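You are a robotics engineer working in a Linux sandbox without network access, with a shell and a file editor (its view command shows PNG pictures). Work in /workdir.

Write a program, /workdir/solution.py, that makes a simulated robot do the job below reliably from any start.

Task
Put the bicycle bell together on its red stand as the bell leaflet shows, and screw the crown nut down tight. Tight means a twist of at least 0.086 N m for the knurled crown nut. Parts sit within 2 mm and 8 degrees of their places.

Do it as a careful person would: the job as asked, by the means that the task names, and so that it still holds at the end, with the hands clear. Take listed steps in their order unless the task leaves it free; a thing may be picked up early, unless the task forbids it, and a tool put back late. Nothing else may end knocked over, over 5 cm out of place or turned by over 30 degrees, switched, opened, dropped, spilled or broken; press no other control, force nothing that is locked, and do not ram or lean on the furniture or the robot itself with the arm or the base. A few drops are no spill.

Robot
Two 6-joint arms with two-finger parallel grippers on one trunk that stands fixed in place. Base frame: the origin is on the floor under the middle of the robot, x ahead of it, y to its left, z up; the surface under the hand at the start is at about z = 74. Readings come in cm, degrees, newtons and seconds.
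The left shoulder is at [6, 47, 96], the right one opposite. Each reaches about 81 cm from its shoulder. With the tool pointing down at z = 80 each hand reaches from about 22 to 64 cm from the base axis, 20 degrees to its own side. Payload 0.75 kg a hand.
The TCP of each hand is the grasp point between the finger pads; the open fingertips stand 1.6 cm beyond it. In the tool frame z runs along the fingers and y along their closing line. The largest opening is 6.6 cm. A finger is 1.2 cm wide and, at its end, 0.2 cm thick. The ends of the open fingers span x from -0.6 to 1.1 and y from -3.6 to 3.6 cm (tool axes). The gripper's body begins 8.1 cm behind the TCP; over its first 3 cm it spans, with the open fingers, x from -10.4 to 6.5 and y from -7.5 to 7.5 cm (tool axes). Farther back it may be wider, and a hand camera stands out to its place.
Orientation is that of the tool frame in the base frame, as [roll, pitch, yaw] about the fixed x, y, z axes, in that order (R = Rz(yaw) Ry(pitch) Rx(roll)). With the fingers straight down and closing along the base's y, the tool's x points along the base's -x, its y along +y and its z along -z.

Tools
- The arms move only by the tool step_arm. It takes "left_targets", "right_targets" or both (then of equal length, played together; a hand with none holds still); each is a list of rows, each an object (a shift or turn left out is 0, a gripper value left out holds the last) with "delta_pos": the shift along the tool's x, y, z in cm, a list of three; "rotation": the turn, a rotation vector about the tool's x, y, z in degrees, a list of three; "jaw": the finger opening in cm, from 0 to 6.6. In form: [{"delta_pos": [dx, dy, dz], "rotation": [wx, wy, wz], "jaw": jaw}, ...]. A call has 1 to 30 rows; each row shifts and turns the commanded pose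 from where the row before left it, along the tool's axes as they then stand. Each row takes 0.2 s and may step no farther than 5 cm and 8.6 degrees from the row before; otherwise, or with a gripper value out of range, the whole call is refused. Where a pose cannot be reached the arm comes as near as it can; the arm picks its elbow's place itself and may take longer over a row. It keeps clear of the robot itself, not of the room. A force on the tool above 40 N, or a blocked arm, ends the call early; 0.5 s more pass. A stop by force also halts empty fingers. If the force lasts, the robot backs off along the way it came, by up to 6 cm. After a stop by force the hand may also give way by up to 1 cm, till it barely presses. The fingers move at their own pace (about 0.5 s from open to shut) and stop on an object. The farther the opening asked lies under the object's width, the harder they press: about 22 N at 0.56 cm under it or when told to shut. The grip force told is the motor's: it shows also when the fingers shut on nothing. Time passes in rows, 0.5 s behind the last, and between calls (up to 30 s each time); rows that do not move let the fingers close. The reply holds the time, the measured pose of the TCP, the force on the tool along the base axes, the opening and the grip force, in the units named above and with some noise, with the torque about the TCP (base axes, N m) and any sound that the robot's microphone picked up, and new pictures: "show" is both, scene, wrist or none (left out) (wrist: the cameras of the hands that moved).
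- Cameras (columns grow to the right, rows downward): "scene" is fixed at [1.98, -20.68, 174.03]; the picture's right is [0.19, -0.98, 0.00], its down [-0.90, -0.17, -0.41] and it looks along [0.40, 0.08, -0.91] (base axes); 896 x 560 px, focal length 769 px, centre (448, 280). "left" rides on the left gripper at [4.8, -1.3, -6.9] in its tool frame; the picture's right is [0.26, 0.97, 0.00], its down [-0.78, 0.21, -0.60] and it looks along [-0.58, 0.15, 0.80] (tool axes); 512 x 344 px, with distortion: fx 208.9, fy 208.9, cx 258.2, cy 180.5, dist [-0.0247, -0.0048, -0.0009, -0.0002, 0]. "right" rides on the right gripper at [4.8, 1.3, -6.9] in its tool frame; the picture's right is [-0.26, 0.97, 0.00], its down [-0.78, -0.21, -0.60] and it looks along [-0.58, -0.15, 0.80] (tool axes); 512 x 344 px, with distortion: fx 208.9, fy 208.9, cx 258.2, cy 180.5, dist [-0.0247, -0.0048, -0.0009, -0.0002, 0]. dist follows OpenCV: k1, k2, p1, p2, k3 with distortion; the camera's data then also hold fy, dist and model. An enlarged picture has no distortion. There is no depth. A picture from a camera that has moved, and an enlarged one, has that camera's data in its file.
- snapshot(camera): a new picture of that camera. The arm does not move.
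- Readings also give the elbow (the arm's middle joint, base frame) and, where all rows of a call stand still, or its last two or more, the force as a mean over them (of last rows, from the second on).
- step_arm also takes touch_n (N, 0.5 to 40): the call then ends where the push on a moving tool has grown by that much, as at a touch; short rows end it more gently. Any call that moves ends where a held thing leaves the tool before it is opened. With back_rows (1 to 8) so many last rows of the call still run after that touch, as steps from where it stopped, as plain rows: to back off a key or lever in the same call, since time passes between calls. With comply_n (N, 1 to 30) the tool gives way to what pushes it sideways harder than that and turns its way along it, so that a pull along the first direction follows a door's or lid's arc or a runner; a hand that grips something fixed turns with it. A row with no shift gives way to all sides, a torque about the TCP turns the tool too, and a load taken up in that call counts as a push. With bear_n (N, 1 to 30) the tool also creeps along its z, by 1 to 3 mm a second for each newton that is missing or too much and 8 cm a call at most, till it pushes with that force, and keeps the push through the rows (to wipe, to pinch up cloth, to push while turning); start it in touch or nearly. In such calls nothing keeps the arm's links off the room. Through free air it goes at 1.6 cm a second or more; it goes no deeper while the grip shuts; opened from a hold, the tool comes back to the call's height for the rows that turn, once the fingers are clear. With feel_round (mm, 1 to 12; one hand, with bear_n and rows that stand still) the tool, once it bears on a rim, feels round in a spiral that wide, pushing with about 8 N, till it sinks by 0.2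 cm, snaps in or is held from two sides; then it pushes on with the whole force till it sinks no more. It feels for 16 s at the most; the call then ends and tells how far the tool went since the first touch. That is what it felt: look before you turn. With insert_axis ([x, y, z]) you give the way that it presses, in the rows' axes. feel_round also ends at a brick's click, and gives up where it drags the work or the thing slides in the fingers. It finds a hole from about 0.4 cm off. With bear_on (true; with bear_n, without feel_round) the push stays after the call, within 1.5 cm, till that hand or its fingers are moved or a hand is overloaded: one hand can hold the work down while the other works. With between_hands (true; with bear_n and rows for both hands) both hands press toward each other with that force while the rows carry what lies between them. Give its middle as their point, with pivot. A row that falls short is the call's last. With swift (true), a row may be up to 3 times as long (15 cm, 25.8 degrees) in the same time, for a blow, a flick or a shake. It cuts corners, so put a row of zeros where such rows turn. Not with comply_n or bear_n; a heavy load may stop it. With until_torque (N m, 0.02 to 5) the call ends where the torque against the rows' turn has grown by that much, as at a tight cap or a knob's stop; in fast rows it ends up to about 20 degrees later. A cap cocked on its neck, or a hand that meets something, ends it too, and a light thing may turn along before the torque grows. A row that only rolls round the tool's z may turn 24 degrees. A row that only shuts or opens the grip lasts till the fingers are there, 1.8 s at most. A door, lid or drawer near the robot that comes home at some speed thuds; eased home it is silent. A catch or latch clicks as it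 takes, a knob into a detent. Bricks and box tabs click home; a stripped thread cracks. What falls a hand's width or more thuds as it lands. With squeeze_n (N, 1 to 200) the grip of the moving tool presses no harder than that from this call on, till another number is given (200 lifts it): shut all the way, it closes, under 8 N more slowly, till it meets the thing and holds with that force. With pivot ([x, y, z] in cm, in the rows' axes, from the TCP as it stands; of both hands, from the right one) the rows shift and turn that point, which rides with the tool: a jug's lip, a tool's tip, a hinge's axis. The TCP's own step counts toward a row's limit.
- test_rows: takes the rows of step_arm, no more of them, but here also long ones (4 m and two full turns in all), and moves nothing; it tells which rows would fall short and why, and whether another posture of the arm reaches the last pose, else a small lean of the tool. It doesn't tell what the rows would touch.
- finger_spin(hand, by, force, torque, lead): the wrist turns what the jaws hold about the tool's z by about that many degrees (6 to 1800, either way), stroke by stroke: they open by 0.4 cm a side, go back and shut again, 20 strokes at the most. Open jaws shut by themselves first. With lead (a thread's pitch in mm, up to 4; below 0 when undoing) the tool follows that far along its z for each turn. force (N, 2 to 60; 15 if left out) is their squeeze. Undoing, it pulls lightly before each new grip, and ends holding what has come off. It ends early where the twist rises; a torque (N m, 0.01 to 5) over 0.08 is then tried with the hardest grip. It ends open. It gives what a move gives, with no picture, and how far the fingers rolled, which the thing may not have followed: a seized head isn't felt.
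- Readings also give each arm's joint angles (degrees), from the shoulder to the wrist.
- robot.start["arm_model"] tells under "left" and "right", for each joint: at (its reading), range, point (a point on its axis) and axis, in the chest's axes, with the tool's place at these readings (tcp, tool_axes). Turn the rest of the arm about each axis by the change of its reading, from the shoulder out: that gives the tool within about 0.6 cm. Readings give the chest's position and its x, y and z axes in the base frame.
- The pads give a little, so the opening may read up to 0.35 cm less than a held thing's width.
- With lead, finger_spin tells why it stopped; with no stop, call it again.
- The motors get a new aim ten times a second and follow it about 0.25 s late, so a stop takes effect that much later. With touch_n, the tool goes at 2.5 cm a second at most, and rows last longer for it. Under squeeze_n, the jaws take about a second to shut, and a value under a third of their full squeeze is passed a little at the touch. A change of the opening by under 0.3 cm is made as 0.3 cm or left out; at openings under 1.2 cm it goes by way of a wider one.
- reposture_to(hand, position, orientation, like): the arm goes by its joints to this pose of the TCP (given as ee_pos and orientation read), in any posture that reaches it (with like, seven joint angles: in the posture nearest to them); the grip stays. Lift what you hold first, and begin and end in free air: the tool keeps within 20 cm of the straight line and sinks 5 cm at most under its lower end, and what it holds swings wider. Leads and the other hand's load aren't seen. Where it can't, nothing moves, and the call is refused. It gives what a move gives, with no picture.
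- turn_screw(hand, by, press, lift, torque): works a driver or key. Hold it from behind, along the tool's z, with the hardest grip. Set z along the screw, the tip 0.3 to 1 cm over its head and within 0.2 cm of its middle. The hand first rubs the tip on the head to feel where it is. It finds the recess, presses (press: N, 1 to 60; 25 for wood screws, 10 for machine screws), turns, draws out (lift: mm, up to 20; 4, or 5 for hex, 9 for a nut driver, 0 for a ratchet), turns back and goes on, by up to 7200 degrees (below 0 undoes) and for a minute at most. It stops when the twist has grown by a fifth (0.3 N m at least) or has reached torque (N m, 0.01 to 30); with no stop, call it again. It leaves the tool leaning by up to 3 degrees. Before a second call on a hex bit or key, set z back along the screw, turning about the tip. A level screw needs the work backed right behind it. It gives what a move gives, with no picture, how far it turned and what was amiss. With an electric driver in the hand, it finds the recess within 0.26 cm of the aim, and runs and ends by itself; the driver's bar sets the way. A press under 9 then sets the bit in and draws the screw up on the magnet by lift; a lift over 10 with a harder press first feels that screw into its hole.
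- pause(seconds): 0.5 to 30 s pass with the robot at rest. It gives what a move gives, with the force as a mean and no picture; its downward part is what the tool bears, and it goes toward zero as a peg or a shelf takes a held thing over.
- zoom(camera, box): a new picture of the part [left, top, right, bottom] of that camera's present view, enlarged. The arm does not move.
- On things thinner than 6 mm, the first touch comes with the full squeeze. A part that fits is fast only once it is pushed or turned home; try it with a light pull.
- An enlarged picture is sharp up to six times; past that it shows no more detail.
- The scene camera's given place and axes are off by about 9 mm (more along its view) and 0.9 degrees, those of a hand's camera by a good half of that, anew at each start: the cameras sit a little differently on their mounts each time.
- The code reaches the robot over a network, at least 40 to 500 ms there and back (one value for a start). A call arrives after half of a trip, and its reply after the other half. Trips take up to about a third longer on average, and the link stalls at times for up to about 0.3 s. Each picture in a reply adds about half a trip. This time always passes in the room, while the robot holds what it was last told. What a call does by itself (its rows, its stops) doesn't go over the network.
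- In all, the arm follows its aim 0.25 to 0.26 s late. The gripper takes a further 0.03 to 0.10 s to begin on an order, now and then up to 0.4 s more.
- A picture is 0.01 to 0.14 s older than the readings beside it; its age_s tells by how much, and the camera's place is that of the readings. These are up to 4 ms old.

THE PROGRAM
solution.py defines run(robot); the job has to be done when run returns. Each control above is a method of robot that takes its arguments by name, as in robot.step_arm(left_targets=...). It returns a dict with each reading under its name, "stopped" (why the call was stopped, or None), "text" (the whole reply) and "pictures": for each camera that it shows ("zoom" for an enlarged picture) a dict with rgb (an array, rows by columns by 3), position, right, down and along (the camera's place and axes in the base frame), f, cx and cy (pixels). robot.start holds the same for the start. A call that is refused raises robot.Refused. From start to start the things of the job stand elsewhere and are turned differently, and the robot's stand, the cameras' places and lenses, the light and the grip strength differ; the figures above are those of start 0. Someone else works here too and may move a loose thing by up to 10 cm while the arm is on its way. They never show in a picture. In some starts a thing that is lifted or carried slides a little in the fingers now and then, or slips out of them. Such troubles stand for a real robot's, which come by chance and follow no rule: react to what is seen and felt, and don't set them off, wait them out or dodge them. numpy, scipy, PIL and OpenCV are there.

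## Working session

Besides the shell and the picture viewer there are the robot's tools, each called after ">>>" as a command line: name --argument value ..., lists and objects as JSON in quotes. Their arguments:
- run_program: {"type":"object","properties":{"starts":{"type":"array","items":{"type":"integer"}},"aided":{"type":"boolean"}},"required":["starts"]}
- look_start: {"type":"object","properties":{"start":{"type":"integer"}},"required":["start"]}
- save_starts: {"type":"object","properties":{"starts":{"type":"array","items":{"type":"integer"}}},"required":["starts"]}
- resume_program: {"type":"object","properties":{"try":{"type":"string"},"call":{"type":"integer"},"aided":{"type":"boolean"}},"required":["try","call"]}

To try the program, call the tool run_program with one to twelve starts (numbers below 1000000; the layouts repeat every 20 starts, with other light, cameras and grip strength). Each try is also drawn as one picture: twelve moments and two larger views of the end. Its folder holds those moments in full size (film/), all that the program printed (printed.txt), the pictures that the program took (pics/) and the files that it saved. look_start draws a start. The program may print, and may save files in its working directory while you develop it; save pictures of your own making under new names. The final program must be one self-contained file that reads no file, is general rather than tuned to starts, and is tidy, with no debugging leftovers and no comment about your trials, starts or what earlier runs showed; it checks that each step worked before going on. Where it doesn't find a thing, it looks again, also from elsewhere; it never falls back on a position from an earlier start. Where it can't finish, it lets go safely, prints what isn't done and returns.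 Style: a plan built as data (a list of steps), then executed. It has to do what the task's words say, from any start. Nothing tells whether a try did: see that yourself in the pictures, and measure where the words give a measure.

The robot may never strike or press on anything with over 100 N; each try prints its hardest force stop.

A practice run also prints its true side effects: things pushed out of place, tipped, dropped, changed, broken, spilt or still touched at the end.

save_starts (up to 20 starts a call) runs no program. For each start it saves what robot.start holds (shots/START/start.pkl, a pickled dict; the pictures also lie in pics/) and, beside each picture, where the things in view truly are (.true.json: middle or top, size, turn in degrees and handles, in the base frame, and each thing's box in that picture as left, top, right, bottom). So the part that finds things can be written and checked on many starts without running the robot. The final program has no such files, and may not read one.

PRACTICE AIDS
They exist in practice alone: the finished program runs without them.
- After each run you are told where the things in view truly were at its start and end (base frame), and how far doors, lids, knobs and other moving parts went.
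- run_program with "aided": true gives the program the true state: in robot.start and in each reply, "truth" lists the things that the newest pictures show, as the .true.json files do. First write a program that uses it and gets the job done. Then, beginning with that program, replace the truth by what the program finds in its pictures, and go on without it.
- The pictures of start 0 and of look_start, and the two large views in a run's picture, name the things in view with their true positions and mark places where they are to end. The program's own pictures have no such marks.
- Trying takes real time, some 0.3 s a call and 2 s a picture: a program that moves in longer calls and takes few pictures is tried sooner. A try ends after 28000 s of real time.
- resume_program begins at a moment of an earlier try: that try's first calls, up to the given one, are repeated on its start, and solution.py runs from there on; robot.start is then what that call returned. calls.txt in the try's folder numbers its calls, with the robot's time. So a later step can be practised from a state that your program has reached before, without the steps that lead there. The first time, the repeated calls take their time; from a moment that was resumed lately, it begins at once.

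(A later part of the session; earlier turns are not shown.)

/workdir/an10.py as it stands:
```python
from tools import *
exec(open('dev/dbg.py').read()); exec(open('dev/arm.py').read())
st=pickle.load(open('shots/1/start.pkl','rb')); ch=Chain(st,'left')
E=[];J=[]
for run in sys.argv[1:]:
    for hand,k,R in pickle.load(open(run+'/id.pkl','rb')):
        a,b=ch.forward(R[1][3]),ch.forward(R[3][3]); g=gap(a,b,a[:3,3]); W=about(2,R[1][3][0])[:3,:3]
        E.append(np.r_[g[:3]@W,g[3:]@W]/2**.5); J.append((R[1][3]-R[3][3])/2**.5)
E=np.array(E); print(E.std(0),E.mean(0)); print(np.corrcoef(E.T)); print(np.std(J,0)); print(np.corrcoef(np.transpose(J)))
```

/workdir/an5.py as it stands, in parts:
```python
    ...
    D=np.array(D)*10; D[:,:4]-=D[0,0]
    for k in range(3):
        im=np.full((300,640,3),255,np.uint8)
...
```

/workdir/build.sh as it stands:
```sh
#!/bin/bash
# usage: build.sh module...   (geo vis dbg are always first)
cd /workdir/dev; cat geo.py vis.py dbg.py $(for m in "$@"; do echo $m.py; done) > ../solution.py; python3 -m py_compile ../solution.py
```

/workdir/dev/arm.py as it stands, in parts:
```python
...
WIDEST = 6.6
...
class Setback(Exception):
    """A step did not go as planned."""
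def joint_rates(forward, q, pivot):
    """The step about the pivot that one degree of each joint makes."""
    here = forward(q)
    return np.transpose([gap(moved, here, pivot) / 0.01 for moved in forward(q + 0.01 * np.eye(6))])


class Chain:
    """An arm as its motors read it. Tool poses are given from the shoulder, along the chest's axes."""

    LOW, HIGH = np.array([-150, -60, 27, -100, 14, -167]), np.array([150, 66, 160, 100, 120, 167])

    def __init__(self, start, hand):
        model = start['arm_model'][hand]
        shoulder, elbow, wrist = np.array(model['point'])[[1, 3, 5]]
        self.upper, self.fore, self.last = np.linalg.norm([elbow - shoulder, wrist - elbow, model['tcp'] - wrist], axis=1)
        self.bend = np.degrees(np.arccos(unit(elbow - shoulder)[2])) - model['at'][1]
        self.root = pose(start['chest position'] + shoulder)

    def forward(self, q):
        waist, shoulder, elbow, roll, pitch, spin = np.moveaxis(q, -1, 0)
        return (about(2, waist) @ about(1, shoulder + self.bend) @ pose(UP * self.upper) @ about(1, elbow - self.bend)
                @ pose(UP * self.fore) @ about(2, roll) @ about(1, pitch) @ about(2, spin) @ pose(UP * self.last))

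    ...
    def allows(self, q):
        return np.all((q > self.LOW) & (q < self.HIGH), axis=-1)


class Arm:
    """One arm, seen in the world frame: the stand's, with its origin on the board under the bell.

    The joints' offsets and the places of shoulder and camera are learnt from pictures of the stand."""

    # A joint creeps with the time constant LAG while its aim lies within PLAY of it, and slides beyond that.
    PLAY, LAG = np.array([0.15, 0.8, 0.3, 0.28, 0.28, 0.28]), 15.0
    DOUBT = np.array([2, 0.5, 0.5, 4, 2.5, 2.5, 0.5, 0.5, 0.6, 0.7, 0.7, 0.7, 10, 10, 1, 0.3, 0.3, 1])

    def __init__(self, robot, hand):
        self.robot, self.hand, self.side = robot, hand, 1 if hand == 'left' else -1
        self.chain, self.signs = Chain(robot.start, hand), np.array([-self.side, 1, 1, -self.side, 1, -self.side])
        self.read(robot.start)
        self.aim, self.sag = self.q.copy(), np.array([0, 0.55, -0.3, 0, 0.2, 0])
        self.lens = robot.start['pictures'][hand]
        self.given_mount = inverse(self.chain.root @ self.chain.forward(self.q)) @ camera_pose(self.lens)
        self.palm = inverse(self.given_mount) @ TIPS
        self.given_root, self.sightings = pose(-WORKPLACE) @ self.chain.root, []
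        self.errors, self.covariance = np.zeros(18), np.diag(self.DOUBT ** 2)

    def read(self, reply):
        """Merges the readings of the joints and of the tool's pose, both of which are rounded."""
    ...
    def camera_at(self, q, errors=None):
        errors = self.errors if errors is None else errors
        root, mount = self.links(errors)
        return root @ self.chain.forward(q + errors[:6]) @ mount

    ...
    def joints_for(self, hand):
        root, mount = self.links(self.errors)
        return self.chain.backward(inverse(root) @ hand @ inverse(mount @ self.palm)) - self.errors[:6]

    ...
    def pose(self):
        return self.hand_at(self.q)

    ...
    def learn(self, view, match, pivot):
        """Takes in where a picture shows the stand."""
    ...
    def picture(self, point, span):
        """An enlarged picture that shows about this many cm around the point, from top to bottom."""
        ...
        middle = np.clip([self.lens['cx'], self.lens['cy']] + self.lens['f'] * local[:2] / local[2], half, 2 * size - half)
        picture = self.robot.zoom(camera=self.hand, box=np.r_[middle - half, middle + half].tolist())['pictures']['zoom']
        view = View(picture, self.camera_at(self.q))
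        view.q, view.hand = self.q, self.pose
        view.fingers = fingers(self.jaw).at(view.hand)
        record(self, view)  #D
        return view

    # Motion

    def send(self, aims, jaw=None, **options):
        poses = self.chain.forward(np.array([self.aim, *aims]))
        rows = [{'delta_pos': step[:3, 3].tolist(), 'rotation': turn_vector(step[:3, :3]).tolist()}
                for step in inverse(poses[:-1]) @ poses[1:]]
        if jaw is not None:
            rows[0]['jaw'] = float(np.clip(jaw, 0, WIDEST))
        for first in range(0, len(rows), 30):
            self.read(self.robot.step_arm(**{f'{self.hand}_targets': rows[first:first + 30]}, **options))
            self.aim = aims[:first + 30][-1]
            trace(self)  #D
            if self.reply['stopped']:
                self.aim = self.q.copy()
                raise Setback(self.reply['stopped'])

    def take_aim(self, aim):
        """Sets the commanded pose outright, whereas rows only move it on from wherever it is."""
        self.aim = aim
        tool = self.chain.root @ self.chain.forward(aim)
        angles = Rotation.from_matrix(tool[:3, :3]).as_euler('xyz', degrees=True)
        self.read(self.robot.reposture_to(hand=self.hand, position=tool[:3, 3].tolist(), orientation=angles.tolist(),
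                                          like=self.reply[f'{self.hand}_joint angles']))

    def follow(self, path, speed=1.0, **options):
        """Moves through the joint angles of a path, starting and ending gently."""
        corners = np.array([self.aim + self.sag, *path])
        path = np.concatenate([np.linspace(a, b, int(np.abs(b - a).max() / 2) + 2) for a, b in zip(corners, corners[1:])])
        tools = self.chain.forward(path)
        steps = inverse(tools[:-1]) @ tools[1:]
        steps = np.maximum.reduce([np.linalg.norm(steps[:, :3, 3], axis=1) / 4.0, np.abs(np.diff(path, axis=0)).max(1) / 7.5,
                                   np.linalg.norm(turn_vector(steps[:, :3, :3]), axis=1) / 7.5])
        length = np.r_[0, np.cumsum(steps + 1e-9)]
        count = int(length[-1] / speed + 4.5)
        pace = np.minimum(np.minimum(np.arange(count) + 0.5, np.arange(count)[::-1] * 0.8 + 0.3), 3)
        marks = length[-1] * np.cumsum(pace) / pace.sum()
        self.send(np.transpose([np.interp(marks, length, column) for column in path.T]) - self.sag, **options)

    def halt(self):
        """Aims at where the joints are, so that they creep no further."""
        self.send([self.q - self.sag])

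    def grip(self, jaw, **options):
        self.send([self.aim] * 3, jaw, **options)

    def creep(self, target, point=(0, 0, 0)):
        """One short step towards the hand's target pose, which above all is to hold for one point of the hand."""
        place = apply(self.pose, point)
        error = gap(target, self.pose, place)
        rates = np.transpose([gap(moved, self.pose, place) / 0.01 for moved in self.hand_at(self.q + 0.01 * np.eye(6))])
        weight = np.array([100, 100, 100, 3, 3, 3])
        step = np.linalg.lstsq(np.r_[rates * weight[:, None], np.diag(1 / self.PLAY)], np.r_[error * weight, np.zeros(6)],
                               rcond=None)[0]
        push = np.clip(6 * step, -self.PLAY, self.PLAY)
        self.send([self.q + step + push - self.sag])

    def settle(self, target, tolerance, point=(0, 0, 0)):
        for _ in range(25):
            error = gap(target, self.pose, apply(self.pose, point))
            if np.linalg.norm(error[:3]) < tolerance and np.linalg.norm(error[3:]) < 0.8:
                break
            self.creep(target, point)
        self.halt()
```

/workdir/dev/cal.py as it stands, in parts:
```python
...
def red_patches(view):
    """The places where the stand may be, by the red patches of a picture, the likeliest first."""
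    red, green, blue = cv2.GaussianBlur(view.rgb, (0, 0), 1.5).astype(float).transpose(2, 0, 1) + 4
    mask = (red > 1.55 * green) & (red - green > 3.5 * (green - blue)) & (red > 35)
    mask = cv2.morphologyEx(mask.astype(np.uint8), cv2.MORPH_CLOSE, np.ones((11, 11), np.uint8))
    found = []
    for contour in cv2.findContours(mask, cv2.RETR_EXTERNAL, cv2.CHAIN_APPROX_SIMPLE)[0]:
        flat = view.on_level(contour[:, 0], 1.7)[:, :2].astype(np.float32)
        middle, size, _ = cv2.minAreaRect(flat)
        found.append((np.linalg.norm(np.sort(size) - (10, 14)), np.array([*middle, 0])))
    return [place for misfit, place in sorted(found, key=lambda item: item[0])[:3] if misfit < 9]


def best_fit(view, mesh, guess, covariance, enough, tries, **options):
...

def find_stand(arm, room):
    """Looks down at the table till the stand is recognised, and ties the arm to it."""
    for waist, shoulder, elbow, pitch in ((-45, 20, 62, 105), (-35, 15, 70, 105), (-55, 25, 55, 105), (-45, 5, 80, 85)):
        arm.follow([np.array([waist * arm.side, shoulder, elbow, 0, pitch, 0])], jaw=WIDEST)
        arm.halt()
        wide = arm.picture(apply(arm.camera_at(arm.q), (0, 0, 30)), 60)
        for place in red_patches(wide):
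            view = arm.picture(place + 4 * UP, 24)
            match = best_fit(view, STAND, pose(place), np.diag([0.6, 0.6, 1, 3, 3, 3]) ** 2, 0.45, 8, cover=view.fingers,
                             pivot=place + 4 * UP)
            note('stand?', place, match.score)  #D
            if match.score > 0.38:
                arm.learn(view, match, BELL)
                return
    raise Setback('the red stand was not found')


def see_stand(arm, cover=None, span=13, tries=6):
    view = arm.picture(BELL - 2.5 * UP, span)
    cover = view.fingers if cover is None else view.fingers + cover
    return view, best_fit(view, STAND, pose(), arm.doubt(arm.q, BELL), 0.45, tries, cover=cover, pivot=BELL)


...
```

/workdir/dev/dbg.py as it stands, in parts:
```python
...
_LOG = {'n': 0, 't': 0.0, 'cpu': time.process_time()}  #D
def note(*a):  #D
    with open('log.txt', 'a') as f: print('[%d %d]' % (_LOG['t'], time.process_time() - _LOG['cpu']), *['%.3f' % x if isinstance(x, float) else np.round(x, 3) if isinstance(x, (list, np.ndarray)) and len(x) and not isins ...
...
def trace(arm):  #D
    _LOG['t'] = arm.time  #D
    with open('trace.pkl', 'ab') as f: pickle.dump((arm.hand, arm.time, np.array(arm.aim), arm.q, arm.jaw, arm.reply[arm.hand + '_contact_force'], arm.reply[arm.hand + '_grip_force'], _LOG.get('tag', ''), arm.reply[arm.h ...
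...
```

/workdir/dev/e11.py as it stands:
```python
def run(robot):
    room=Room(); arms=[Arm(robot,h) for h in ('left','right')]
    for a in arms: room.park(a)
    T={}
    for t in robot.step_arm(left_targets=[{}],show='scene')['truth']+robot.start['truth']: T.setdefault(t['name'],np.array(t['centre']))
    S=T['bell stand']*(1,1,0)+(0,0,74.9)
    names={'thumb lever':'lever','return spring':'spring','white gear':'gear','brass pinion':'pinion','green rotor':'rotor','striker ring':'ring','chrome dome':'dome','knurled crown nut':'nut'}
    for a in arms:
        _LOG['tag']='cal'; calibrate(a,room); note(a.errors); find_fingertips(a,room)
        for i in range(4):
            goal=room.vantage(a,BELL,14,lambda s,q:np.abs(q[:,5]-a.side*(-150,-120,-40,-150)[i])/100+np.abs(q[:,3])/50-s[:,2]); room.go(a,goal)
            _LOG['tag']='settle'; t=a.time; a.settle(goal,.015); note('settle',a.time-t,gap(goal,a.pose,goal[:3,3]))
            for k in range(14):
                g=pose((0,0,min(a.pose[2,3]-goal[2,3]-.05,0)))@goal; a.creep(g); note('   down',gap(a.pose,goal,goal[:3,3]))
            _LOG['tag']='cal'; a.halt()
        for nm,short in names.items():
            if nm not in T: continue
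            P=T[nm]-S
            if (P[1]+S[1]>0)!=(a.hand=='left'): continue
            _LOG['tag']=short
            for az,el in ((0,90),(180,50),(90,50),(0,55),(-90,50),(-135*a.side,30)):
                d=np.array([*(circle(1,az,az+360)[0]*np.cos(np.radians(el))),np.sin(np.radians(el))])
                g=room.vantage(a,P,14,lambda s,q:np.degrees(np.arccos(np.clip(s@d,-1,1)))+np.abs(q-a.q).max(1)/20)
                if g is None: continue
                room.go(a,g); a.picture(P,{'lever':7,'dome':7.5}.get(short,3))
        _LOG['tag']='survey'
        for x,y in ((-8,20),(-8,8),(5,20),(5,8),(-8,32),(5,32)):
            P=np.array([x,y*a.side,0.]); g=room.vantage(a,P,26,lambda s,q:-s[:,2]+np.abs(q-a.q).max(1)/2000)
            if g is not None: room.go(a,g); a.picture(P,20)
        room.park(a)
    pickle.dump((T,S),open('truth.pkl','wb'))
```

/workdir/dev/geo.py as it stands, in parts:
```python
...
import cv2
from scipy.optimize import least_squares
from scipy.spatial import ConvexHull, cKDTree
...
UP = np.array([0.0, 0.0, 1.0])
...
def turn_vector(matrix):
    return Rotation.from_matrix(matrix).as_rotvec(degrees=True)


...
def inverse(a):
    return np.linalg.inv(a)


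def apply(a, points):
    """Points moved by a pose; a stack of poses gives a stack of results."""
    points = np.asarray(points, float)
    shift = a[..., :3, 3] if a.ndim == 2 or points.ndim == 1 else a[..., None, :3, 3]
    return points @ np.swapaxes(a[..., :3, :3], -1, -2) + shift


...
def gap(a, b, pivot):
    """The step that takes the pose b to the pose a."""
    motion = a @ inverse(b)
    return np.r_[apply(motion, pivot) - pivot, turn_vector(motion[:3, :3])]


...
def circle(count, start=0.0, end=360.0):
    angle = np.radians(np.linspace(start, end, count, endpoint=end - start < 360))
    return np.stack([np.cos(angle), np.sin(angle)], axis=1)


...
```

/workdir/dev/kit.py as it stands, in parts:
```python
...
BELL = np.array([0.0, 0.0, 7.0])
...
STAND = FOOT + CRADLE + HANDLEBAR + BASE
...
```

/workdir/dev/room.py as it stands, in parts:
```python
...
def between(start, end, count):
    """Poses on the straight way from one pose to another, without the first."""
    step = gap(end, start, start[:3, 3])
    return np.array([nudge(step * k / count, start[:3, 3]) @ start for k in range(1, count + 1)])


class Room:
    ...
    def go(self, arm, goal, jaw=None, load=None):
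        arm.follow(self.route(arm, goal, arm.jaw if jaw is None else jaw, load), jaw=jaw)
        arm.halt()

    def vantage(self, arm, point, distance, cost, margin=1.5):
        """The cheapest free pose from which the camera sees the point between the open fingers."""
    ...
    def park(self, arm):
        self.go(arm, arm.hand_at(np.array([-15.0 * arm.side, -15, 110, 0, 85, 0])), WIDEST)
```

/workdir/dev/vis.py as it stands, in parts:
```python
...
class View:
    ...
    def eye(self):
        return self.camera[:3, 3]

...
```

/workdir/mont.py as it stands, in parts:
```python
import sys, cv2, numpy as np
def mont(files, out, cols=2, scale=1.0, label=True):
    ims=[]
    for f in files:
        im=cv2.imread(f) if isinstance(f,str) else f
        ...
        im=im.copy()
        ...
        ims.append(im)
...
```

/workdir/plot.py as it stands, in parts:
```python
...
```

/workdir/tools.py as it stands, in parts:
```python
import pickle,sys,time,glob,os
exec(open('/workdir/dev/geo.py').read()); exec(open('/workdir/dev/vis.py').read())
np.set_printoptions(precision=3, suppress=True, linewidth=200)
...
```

```bash
cd /workdir; export OMP_NUM_THREADS=1; head -5 runs/016_start21/log.txt; python3 an10.py runs/016_start21 runs/016_start33 | head -9; python3 an9.py runs/016_start21 runs/016_start33 | sed 's/np.float64//g'
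```

```text
[11 0] 2.146 [12.2 13.1 13.9 14.8]
[39 0] 2.123 [40.  40.9 41.7 42.6]
[69 0] 2.401 [70.  70.9 71.7 72.5]
[99 0] 1.941 [ 99.8 100.6 101.5 102.3]
[123 0] 2.065 [124.6 125.5 126.3 127.1]
[0.027 0.024 0.026 0.107 0.119 0.115] [-0.001 -0.005  0.002  0.027  0.012 -0.006]
[[ 1.     0.052  0.33  -0.156 -0.317  0.109]
 [ 0.052  1.    -0.082 -0.164  0.016  0.212]
 [ 0.33  -0.082  1.     0.004 -0.215  0.264]
 [-0.156 -0.164  0.004  1.     0.15   0.062]
 [-0.317  0.016 -0.215  0.15   1.    -0.006]
 [ 0.109  0.212  0.264  0.062 -0.006  1.   ]]
[0.059 0.087 0.13  0.127 0.15  0.156]
[[ 1.    -0.027  0.065 -0.751 -0.097  0.524]
repeat sd [0.059 0.087 0.13  0.127 0.15  0.156]
0 w [0. 0. 0. 0.] res 0.0431110571755337 mean -0.0032801097040253023 band 0.1813269898729718 0.047343154900496176 [(0.19), (0.17), (0.17), (0.19)] [(-0.01), (0.01), (-0.01), (-0.0)]
   tau 19.95011041116998 [21, 17, 27, 16]
1 w [ 0.304  0.492  0.243 -0.092] res 0.06578665784907842 mean -0.0002057594810950081 band 1.1769391238787044 0.14946557013891434 [(1.24), (1.11), (1.09), (1.26)] [(-0.03), (0.02), (0.05), (-0.04)]
   tau 45.85179848358625 [46, 42, 46, 49]
2 w [0.    0.245 0.125 0.065] res 0.08292109571208466 mean -4.2099362463135506e-05 band 0.520327722541831 0.14635347886442335 [(0.54), (0.54), (0.55), (0.45)] [(0.01), (-0.01), (-0.04), (0.04)]
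   tau 13.864710534092552 [10, 23, 14, 13]
3 w [ 0.     0.     0.675 -0.087] res 0.08248690760250162 mean 0.004328923081629977 band 0.20269385611262658 0.07393439503999567 [(0.2), (0.16), (0.22), (0.23)] [(-0.02), (0.01), (0.01), (0.02)]
   tau 31.64907186444293 [-119, 43, 17, 100]
4 w [ 0.     0.     0.352 -0.19 ] res 0.09142386195955902 mean -0.009587900934478233 band 0.34570385999373326 0.10624338169313538 [(0.38), (0.36), (0.31), (0.34)] [(-0.04), (0.01), (0.05), (-0.06)]
   tau 49.94926960434169 [31, 216, 108, 38]
5 w [ 0.    0.    0.   -0.59] res 0.11108899334726226 mean -0.01659731445308889 band 0.16138047287273377 0.0974519765428913 [(0.14), (0.14), (0.19), (0.17)] [(-0.04), (0.06), (-0.08), (-0.01)]
   tau 150.11086706917973 [-19, -30, 25, -76]
```

View /workdir/pics/a.png

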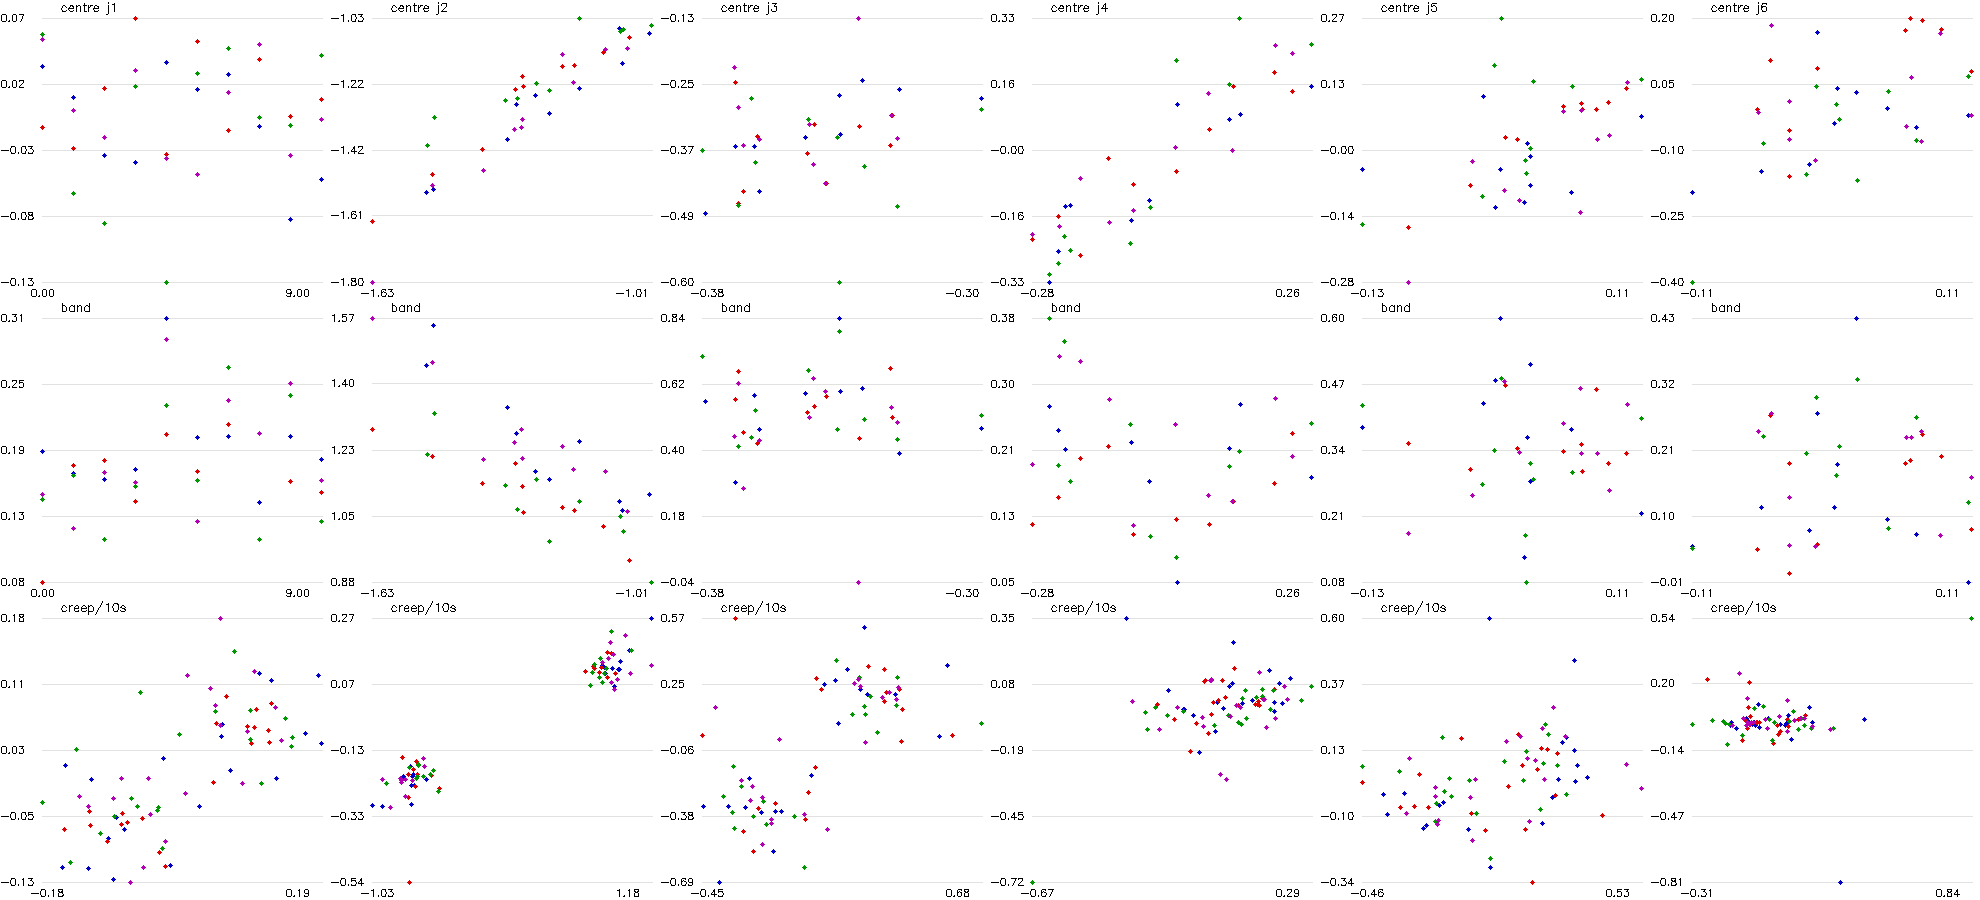

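```bash
cd /workdir; export OMP_NUM_THREADS=1
python3 - <<'E'
import pickle,numpy as np
for i in range(0,20,2):
    s=pickle.load(open(f'shots/{i}/start.pkl','rb')); m=s['arm_model']['left']; print(s['chest position'],m['point'][1],m['point'][3],m['point'][5],m['tcp'],m['at'])
print(m)
E
cat > an11.py <<'E'
from tools import *
exec(open('dev/dbg.py').read()); exec(open('dev/arm.py').read())
st=pickle.load(open('shots/1/start.pkl','rb')); ch=Chain(st,'left')
D=[]
for run in sys.argv[1:]:
    for hand,k,R in pickle.load(open(run+'/id.pkl','rb')):
        e=np.array([r[2]-r[3] for r in R[1:4]]); D.append((R[0][3],(e[1]+(e[0]+e[2])/2)/2,np.abs(e[1]-(e[0]+e[2])/2)/2))
Q,C,B=map(np.array,zip(*D))
def model(p,q):
    def U(q):
        return p[0]*np.cos(np.radians(q[...,1]+ch.bend))*30+apply(ch.forward(q),np.array([p[1],0,p[2]]))[...,2]
    return np.stack([(U(q+.01*e)-U(q))/.01 for e in np.eye(6)],-1)*np.r_[0,p[3:8]]
r=least_squares(lambda p:(model(p,Q)-C).ravel(),[.4,-1,-13,1.4,.7,4,2,4]); print(r.x,(model(r.x,Q)-C).std(0),(model(r.x,Q)-C).mean(0))
M=model(r.x,Q)
for j in range(6): print(j,np.polyfit(np.abs(M[:,j])+1e-6*np.random.rand(len(M)),B[:,j],1),B[:,j].mean())
E
python3 an11.py runs/016_start21 runs/016_start33
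```

```text
[-0.03, -0.0, 96.0] [6.0, 47.0, 0.0] [14.97, 39.02, 28.13] [37.26, 19.19, 25.05] [37.09, 19.36, 5.07] [41.66, 11.88, 0.0, 84.02, -0.02, 84.82, 41.55]
[-0.01, -0.02, 96.0] [6.0, 47.0, 0.0] [16.95, 36.73, 26.65] [38.51, 16.52, 21.52] [38.3, 16.69, 1.55] [43.15, 18.16, 0.0, 81.68, 0.07, 80.95, 42.97]
[-0.02, 0.0, 96.01] [6.0, 47.0, 0.0] [12.3, 39.45, 28.96] [31.47, 16.47, 31.05] [31.31, 16.67, 11.08] [50.17, 7.52, 0.0, 78.48, -0.01, 94.75, 50.11]
[-0.0, 0.0, 96.0] [6.0, 47.0, 0.0] [11.71, 42.32, 29.68] [34.88, 23.3, 30.78] [34.69, 23.47, 10.81] [39.37, 2.74, 0.0, 85.17, -0.02, 92.83, 39.32]
[0.02, -0.01, 95.98] [6.0, 47.0, 0.0] [11.33, 40.71, 29.45] [30.6, 17.98, 32.91] [30.48, 18.14, 12.94] [49.72, 4.41, 0.01, 78.98, -0.02, 97.2, 49.63]
[-0.01, -0.01, 96.01] [6.0, 47.0, 0.0] [12.87, 38.67, 28.62] [31.87, 15.64, 31.5] [31.73, 15.84, 11.53] [50.48, 9.44, 0.0, 75.04, -0.03, 96.25, 50.41]
[-0.0, 0.01, 96.01] [6.0, 47.0, 0.0] [14.64, 39.4, 28.34] [37.0, 19.77, 24.5] [36.85, 19.88, 4.53] [41.3, 10.87, 0.0, 86.48, 0.04, 83.2, 41.14]
[0.01, 0.01, 96.01] [6.0, 47.0, 0.0] [13.38, 33.88, 26.62] [28.03, 7.85, 29.44] [27.89, 8.11, 9.47] [60.63, 18.26, 0.0, 66.34, 0.0, 96.24, 60.55]
[0.0, -0.0, 96.01] [6.0, 47.0, 0.0] [14.59, 36.15, 27.28] [33.17, 12.65, 25.73] [33.03, 12.84, 5.76] [51.65, 15.67, 0.0, 77.29, 0.01, 87.73, 51.59]
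[-0.0, 0.01, 96.01] [6.0, 47.0, 0.0] [14.6, 36.14, 27.27] [33.09, 12.78, 23.77] [32.93, 12.94, 3.8] [51.64, 15.7, 0.0, 81.0, 0.08, 83.97, 51.56]
{'at': [51.64, 15.7, 0.0, 81.0, 0.08, 83.97, 51.56], 'range': [[-175.0, 175.0], [-104.0, 70.0], [0.0, 0.0], [2.0, 178.0], [-175.0, 175.0], [-105.0, 126.0], [-175.0, 175.0]], 'point': [[6.0, 47.0, -4.8], [6.0, 47.0, 0.0], [6.0, 47.0, 0.0], [14.6, 36.14, 27.27], [26.93, 20.56, 24.94], [33.09, 12.78, 23.77], [33.0, 12.86, 13.29]], 'axis': [[0.0, 0.0, -1.0], [0.7841, 0.6206, 0.0], [0.0, 0.0, 0.0], [0.7841, 0.6206, 0.0], [-0.6164, 0.7787, 0.1167], [0.784, 0.6208, -0.0014], [0.0084, -0.0083, 0.9999]], 'slides': [False, False, False, False, False, False, False], 'tcp': [32.93, 12.94, 3.8], 'tool_axes': [[-1.0, 0.0004, 0.0076], [0.0004, 1.0, 0.0083], [-0.0076, 0.0083, -0.9999]]}
[  0.384  -0.545 -13.489   1.423   0.703   3.967   2.15   20.73 ] [0.043 0.066 0.084 0.083 0.093 0.111] [ 0.003  0.     0.    -0.005  0.014  0.017]
0 [-18114.607      0.191] 0.1813269898729718
1 [0.709 0.274] 1.1769391238787044
2 [0.734 0.266] 0.5223148326579055
3 [0.424 0.139] 0.20269385611262658
4 [0.308 0.332] 0.34570385999373326
5 [-0.836  0.203] 0.1618230371957297
```

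```bash
cd /workdir; python3 - <<'E'
s=open('dev/arm.py').read()
s=s.replace("self.root = pose(start['chest position'] + shoulder)","self.root = pose(np.round(start['chest position'], 1) + shoulder)")
s=s.replace('''        return np.all((q > self.LOW) & (q < self.HIGH), axis=-1)
''','''        return np.all((q > self.LOW) & (q < self.HIGH), axis=-1)

    def holding(self, q):
        """The aim that just bears the arm's weight, and how far it may stray before friction lets a joint slide."""
        def height(q):
            return 0.384 * self.upper * np.cos(np.radians(q[..., 1] + self.bend)) + apply(self.forward(q), (-0.5, 0, -13.5))[..., 2]

        lift = (height(q[..., None, :] + 0.01 * np.eye(6)) - height(q)[..., None]) / 0.01 * self.SOFTNESS
        return q + lift, self.FRICTION + 0.7 * np.abs(lift)
''')
s=s.replace("np.array([150, 66, 160, 100, 120, 167])\n","""np.array([150, 66, 160, 100, 120, 165])
    SOFTNESS, FRICTION = np.array([0, 1.4, 0.7, 4.0, 2.1, 10]), np.array([0.18, 0.28, 0.28, 0.11, 0.3, 0.15])
    # A joint that doesn't slide still creeps towards its aim, with these time constants in seconds.
    CREEP = np.array([18, 46, 14, 40, 45, 100])
""").replace("14, -167])","14, -165])")
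s=s.replace('''    # A joint creeps with the time constant LAG while its aim lies within PLAY of it, and slides beyond that.
    PLAY, LAG = np.array([0.15, 0.8, 0.3, 0.28, 0.28, 0.28]), 15.0
''','')
s=s.replace("        self.aim, self.sag = self.q.copy(), np.array([0, 0.55, -0.3, 0, 0.2, 0])\n","        self.aim = self.q.copy()\n")
s=s[:s.index('    # Motion')]+'''    # Motion

    def send(self, aims, jaw=None, **options):
        poses = self.chain.forward(np.array([self.aim, *aims]))
        rows = [{'delta_pos': step[:3, 3].round(4).tolist(), 'rotation': turn_vector(step[:3, :3]).round(4).tolist()}
                for step in inverse(poses[:-1]) @ poses[1:]]
        if jaw is not None:
            rows[0]['jaw'] = float(np.clip(jaw, 0, WIDEST))
        for first in range(0, len(rows), 30):
            self.read(self.robot.step_arm(**{f'{self.hand}_targets': rows[first:first + 30]}, **options))
            self.aim = aims[:first + 30][-1]
            trace(self)  #D
            if self.reply['stopped']:
                reason = self.reply['stopped']
                self.halt()
                raise Setback(reason)

    def take_aim(self, aim):
        """Sets the commanded pose outright, whereas rows only move it on from wherever it is."""
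        tool = self.chain.root @ self.chain.forward(aim)
        angles = Rotation.from_matrix(tool[:3, :3]).as_euler('xyz', degrees=True)
        self.read(self.robot.reposture_to(hand=self.hand, position=tool[:3, 3].tolist(), orientation=angles.tolist(),
                                          like=np.insert(aim * self.signs, 2, 0).tolist()))
        self.aim = aim
        trace(self)  #D

    def halt(self):
        """Aims so that the joints creep no further."""
        self.take_aim(self.chain.holding(self.q)[0])

    def follow(self, path, speed=1.0, **options):
        """Moves through the joint angles of a path, starting and ending gently and aiming ahead of the friction."""
        corners = np.array([self.q, *path])
        path = np.concatenate([np.linspace(a, b, int(np.abs(b - a).max() / 2) + 2) for a, b in zip(corners, corners[1:])])
        tools = self.chain.forward(path)
        steps = inverse(tools[:-1]) @ tools[1:]
        length = np.r_[0, np.cumsum(1e-9 + np.maximum.reduce([np.linalg.norm(steps[:, :3, 3], axis=1) / 3.0,
                                                              np.linalg.norm(turn_vector(steps[:, :3, :3]), axis=1) / 6.0,
                                                              np.abs(np.diff(path, axis=0)).max(1) / 7.5]))]
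        count = int(length[-1] / speed + 4.5)
        pace = np.minimum(np.minimum(np.arange(count) + 0.5, np.arange(count)[::-1] * 0.8 + 0.3), 3)
        marks = length[-1] * np.r_[0, 0, np.cumsum(pace)] / pace.sum()
        path = np.transpose([np.interp(marks, length, column) for column in path.T])
        aims, play = self.chain.holding(path)
        lead = self.aim - aims[0]
        for k, travel in enumerate(path[np.minimum(np.arange(len(path)) + 2, len(path) - 1)] - path):
            lead = np.clip(lead + np.clip(10 * travel, -0.7, 0.7), -0.88 * play[k], 0.88 * play[k])
            aims[k] += lead
        self.send(aims, **options)

    def grip(self, jaw, **options):
        self.send([self.aim] * 3, jaw, **options)

    def error(self, target, point):
        return gap(target, self.pose, apply(self.pose, point))

    def slide(self, target):
        """A short quick move, good to about a millimetre."""
        goal = self.joints_for(target)
        aim, play = self.chain.holding(goal)
        self.take_aim(aim + np.clip(8 * (goal - self.q), -0.92 * play, 0.92 * play))

    def creep(self, target, point, seconds=3.0):
        """A slow fine move that brings one point of the hand towards its target, sideways first."""
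        rates = joint_rates(self.hand_at, self.q, apply(self.pose, point))
        aim, play = self.chain.holding(self.q)
        scatter = np.linalg.norm(inverse(rates) * np.repeat([0.02, 0.11], 3), axis=1)
        push = np.maximum(0.9 * play - 1.1 * scatter, 0.02)
        weight = np.array([100, 100, 35, 2, 2, 2])
        system = np.r_[weight[:, None] * rates * push * (seconds + 1) / self.chain.CREEP, 0.25 * np.eye(6)]
        share = lsq_linear(system, np.r_[weight * self.error(target, point), np.zeros(6)], (-1, 1)).x
        self.take_aim(aim + share * push)
        self.read(self.robot.pause(seconds=seconds - 1))
        trace(self)  #D

    def settle(self, target, across, along, point=(0, 0, 0)):
        """Brings a point of the hand to within these distances of its target, sideways and in height."""
        for attempt in range(30):
            error = self.error(target, point)
            side, height, angle = np.linalg.norm(error[:2]), abs(error[2]), np.linalg.norm(error[3:])
            if side < across and height < along and angle < 1.0:
                break
            if attempt % 10 < 3 and (side > max(across, 0.15) or height > max(along, 0.3) or angle > 1.0):
                self.slide(target)
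            else:
                self.creep(target, point)
        note('   settled', attempt, error)  #D
'''
open('dev/arm.py','w').write(s)
s=open('dev/geo.py').read().replace("import least_squares","import least_squares, lsq_linear"); open('dev/geo.py','w').write(s)
s=open('dev/cal.py').read()
old=s[s.index('def find_stand('):s.index('def see_stand(')]
new='''def find_stand(arm, room):
    """Looks down at the table till the stand is recognised, and ties the arm to it."""
    for waist, shoulder, elbow, pitch in ((-57, 25, 55, 108), (-45, 20, 62, 115), (-35, 15, 70, 105), (-45, 5, 80, 85)):
        arm.follow([np.array([waist * arm.side, shoulder, elbow, 0, pitch, 0])], jaw=WIDEST)
        arm.halt()
        wide = arm.picture(apply(arm.camera_at(arm.q), (0, 0, 30)), 60)
        for place in red_patches(wide):
            view = arm.picture(place + 4 * UP, 24)
            match = best_fit(view, STAND, pose(place), np.diag([0.6, 0.6, 1, 3, 3, 3]) ** 2, 0.5, 8, cover=view.fingers,
                             pivot=place + 4 * UP)
            note('stand?', place, match.score)  #D
            if match.score > 0.38:
                arm.learn(view, match, BELL)
                return
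    raise Setback('the red stand was not found')


'''
s=s.replace(old,new).replace("if misfit < 9]","if misfit < 9\n            and np.linalg.norm(place) < 25]")
open('dev/cal.py','w').write(s)
s=open('dev/e11.py').read()
s=s.replace("    for a in arms: room.park(a)\n","    for a in arms: a.halt(); room.park(a)\n")
old=s[s.index("            _LOG['tag']='settle'"):s.index("            _LOG['tag']='cal'; a.halt()")]
s=s.replace(old,'''            _LOG['tag']='settle'; t=a.time; note('arrived',a.q,gap(goal,a.pose,goal[:3,3])); a.settle(goal,.02,.04); note('settle',a.time-t)
            for k in range(7):
                a.creep(pose((0,0,-.4))@goal,(0,0,0)); note('   down',gap(a.pose,goal,goal[:3,3]))
            g=pose((0,0,2))@goal; a.follow(a.joints_for(between(a.pose,g,4)),.15); note('up',gap(a.pose,g,g[:3,3]))
            a.follow(a.joints_for(between(a.pose,goal,4)),.15); note('down',gap(a.pose,goal,goal[:3,3]))
''')
s=s.replace("range(4)","range(3)").replace("np.abs(q[:,3])/50-s[:,2]","np.abs(q[:,3])/50+np.maximum(58-q[:,2],0)/20-s[:,2]")
old=s[s.index("        _LOG['tag']='survey'"):s.index("        room.park(a)\n    pickle")]
s=s.replace(old,'''        _LOG['tag']='support'
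        if a.side<0:
            for P in ((-8,-16,.5),(-8,-23,.5),(5,-20,.5),(-8,-8,.5),(0,-13,.5)):
                P=np.array(P)
                for az,el in ((0,90),(180,45),(-90,45)):
                    d=np.array([*(circle(1,az,az+360)[0]*np.cos(np.radians(el))),np.sin(np.radians(el))])
                    g=room.vantage(a,P,16,lambda s,q:np.degrees(np.arccos(np.clip(s@d,-1,1)))+np.abs(q-a.q).max(1)/20,3.5)
                    if g is not None: room.go(a,g); a.picture(P,8)
''')
open('dev/e11.py','w').write(s)
E
./build.sh arm kit room cal e11
```

```text
(no output)
```

>>> run_program --starts '[1,14,17,8]' --aided true

```text
start 1: the program ran to its end; ended at 963 s after 498 calls; force stops 0; side effects: none; picture: runs/017_start1/film.png
truly, at the start (base frame, cm): thumb lever middle [33.0, -8.2, 75.6], turned 31.0 degrees; return spring middle [33.9, 8.1, 75.2], turned -58.0 degrees; white gear middle [35.5, 12.5, 75.9], turned -90.0 degrees; brass pinion middle [35.5, 20.0, 76.0], turned -90.0 degrees; green rotor middle [43.5, 13.5, 76.2], turned -90.0 degrees; striker ring middle [43.8, 21.0, 75.9], turned -90.0 degrees; striker ring middle [50.6, 21.0, 75.9], turned -90.0 degrees; chrome dome middle [44.9, -13.0, 76.0], turned 166.0 degrees; knurled crown nut middle [34.7, -16.4, 75.5], turned -27.0 degrees; bell stand middle [44.0, 1.0, 79.7], turned -90.0 degrees; bell board middle [43.0, 1.0, 75.1], turned -90.0 degrees; bell leaflet middle [70.0, -26.5, 87.3], turned -90.0 degrees; folded orange t-shirt middle [72.5, 29.2, 77.1], turned -89.0 degrees
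truly, at the end (base frame, cm): thumb lever middle [33.0, -8.2, 75.6], turned 31.0 degrees; return spring middle [33.9, 8.1, 75.2], turned -58.0 degrees; white gear middle [35.5, 12.5, 75.9], turned -90.0 degrees; brass pinion middle [35.5, 20.0, 76.0], turned -90.0 degrees; green rotor middle [43.5, 13.5, 76.2], turned -90.0 degrees; striker ring middle [43.8, 21.0, 75.9], turned -90.0 degrees; striker ring middle [50.6, 21.0, 75.9], turned -90.0 degrees; chrome dome middle [45.3, -13.0, 76.0], turned 164.0 degrees; knurled crown nut middle [34.7, -16.4, 75.5], turned -27.0 degrees; cage nut middle [54.0, -51.5, 76.1], turned -90.0 degrees; cage nut middle [54.0, -58.0, 76.1], turned -90.0 degrees; dust shield middle [60.5, -51.5, 75.9], turned -90.0 degrees; dust shield middle [60.5, -58.0, 75.9], turned -90.0 degrees; worn pulley middle [55.0, -65.5, 76.1], turned -90.0 degrees; bell leaflet middle [70.0, -26.5, 87.3], turned -90.0 degrees

start 14: the program ran to its end; ended at 1027 s after 500 calls; force stops 0; side effects: none; picture: runs/017_start14/film.png
truly, at the start (base frame, cm): thumb lever middle [29.9, -3.8, 75.6], turned 77.0 degrees; return spring middle [35.7, -37.2, 74.3], turned -96.0 degrees; white gear middle [30.5, 2.5, 75.9], turned -90.0 degrees; brass pinion middle [30.5, 10.0, 76.0], turned -90.0 degrees; green rotor middle [38.5, 3.5, 76.2], turned -90.0 degrees; striker ring middle [38.8, 11.0, 75.9], turned -90.0 degrees; striker ring middle [45.6, 11.0, 75.9], turned -90.0 degrees; chrome dome middle [45.0, -34.3, 76.0], turned -135.0 degrees; knurled crown nut middle [52.7, -12.0, 74.8], turned -85.0 degrees; bell stand middle [39.0, -9.0, 79.7], turned -90.0 degrees; bell board middle [38.0, -9.0, 75.1], turned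 -90.0 degrees
truly, at the end (base frame, cm): thumb lever middle [29.9, -3.8, 75.6], turned 77.0 degrees; return spring middle [37.5, -45.7, 74.3], turned -99.0 degrees; white gear middle [30.5, 2.5, 75.9], turned -90.0 degrees; brass pinion middle [30.5, 10.0, 76.0], turned -90.0 degrees; green rotor middle [38.5, 3.5, 76.2], turned -90.0 degrees; striker ring middle [38.8, 11.0, 75.9], turned -90.0 degrees; striker ring middle [45.6, 11.0, 75.9], turned -90.0 degrees; chrome dome middle [45.0, -34.3, 76.0], turned -135.0 degrees; knurled crown nut middle [52.7, -12.0, 74.8], turned -85.0 degrees; bell leaflet middle [65.0, -36.5, 87.3], turned -90.0 degrees; cage nut middle [49.0, -61.5, 76.1], turned -90.0 degrees; bell stand middle [39.0, -9.0, 79.7], turned -90.0 degrees; dust shield middle [55.5, -61.5, 75.9], turned -90.0 degrees; bell board middle [38.0, -9.0, 75.1], turned -90.0 degrees; cage nut middle [49.0, -68.0, 76.1], turned -90.0 degrees

start 17: the program ran to its end; ended at 1188 s after 528 calls; force stops 0; side effects: none; picture: runs/017_start17/film.png
truly, at the start (base frame, cm): thumb lever middle [47.0, -18.4, 74.5], turned 36.0 degrees; return spring middle [37.7, 1.1, 75.2], turned -159.0 degrees; white gear middle [35.5, 22.5, 75.9], turned -90.0 degrees; brass pinion middle [35.5, 30.0, 76.0], turned -90.0 degrees; green rotor middle [43.5, 23.5, 76.2], turned -90.0 degrees; striker ring middle [43.8, 31.0, 75.9], turned -90.0 degrees; striker ring middle [50.6, 31.0, 75.9], turned -90.0 degrees; chrome dome middle [33.1, 7.4, 76.0], turned -59.0 degrees; knurled crown nut middle [52.5, 11.4, 75.5], turned -52.0 degrees; bell stand middle [44.0, 11.0, 79.7], turned -90.0 degrees; bell board middle [43.0, 11.0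, 75.1], turned -90.0 degrees; bell leaflet middle [70.0, -16.5, 87.3], turned -90.0 degrees; folded orange t-shirt middle [72.5, 39.2, 77.1], turned -89.0 degrees; folded orange t-shirt middle [73.0, 39.8, 75.0], turned -91.0 degrees
truly, at the end (base frame, cm): thumb lever middle [47.1, -18.4, 74.5], turned 37.0 degrees; return spring middle [35.9, 3.6, 75.2], turned -167.0 degrees; white gear middle [35.5, 22.5, 75.9], turned -90.0 degrees; brass pinion middle [35.5, 30.0, 76.0], turned -90.0 degrees; green rotor middle [43.5, 23.5, 76.2], turned -90.0 degrees; striker ring middle [43.8, 31.0, 75.9], turned -90.0 degrees; striker ring middle [50.6, 31.0, 75.9], turned -90.0 degrees; chrome dome middle [33.1, 7.4, 76.0], turned -58.0 degrees; knurled crown nut middle [52.5, 11.4, 75.5], turned -52.0 degrees; cage nut middle [54.0, -41.5, 76.1], turned -90.0 degrees; cage nut middle [54.0, -48.0, 76.1], turned -90.0 degrees; worn pulley middle [55.0, -55.5, 76.1], turned -90.0 degrees; dust shield middle [60.5, -41.5, 75.9], turned -90.0 degrees; dust shield middle [60.5, -48.0, 75.9], turned -90.0 degrees; bell stand middle [44.0, 11.0, 79.7], turned -90.0 degrees; bell board middle [43.0, 11.0, 75.1], turned -90.0 degrees

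start 8: the program ran to its end; ended at 875 s after 473 calls; force stops 0; side effects: none; picture: runs/017_start8/film.png
truly, at the start (base frame, cm): thumb lever middle [44.8, -24.6, 74.7], turned 74.0 degrees; return spring middle [39.6, -16.2, 75.2], turned 34.0 degrees; white gear middle [35.5, 17.5, 75.9], turned -90.0 degrees; brass pinion middle [35.5, 25.0, 76.0], turned -90.0 degrees; green rotor middle [43.5, 18.5, 76.2], turned -90.0 degrees; striker ring middle [43.8, 26.0, 75.9], turned -90.0 degrees; striker ring middle [50.6, 26.0, 75.9], turned -90.0 degrees; chrome dome middle [54.6, 6.7, 76.0], turned 164.0 degrees; knurled crown nut middle [51.2, -14.2, 75.5], turned 30.0 degrees; bell stand middle [44.0, 6.0, 79.7], turned -90.0 degrees; bell board middle [43.0, 6.0, 75.1], turned -90.0 degrees
truly, at the end (base frame, cm): thumb lever middle [44.8, -24.6, 74.7], turned 74.0 degrees; return spring middle [39.6, -16.2, 75.2], turned 34.0 degrees; white gear middle [35.5, 17.5, 75.9], turned -91.0 degrees; brass pinion middle [35.5, 25.0, 76.0], turned -90.0 degrees; green rotor middle [43.5, 18.5, 76.2], turned -90.0 degrees; striker ring middle [43.8, 26.0, 75.9], turned -90.0 degrees; striker ring middle [50.6, 26.0, 75.9], turned -90.0 degrees; chrome dome middle [54.6, 6.7, 76.0], turned 164.0 degrees; knurled crown nut middle [51.2, -14.2, 75.5], turned 30.0 degrees; cage nut middle [54.0, -46.5, 76.1], turned -90.0 degrees; dust shield middle [60.5, -46.5, 75.9], turned -90.0 degrees; dust shield middle [60.5, -53.0, 75.9], turned -90.0 degrees; dust shield middle [67.0, -46.5, 75.9], turned -90.0 degrees; bell stand middle [44.0, 6.0, 79.7], turned -90.0 degrees
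```

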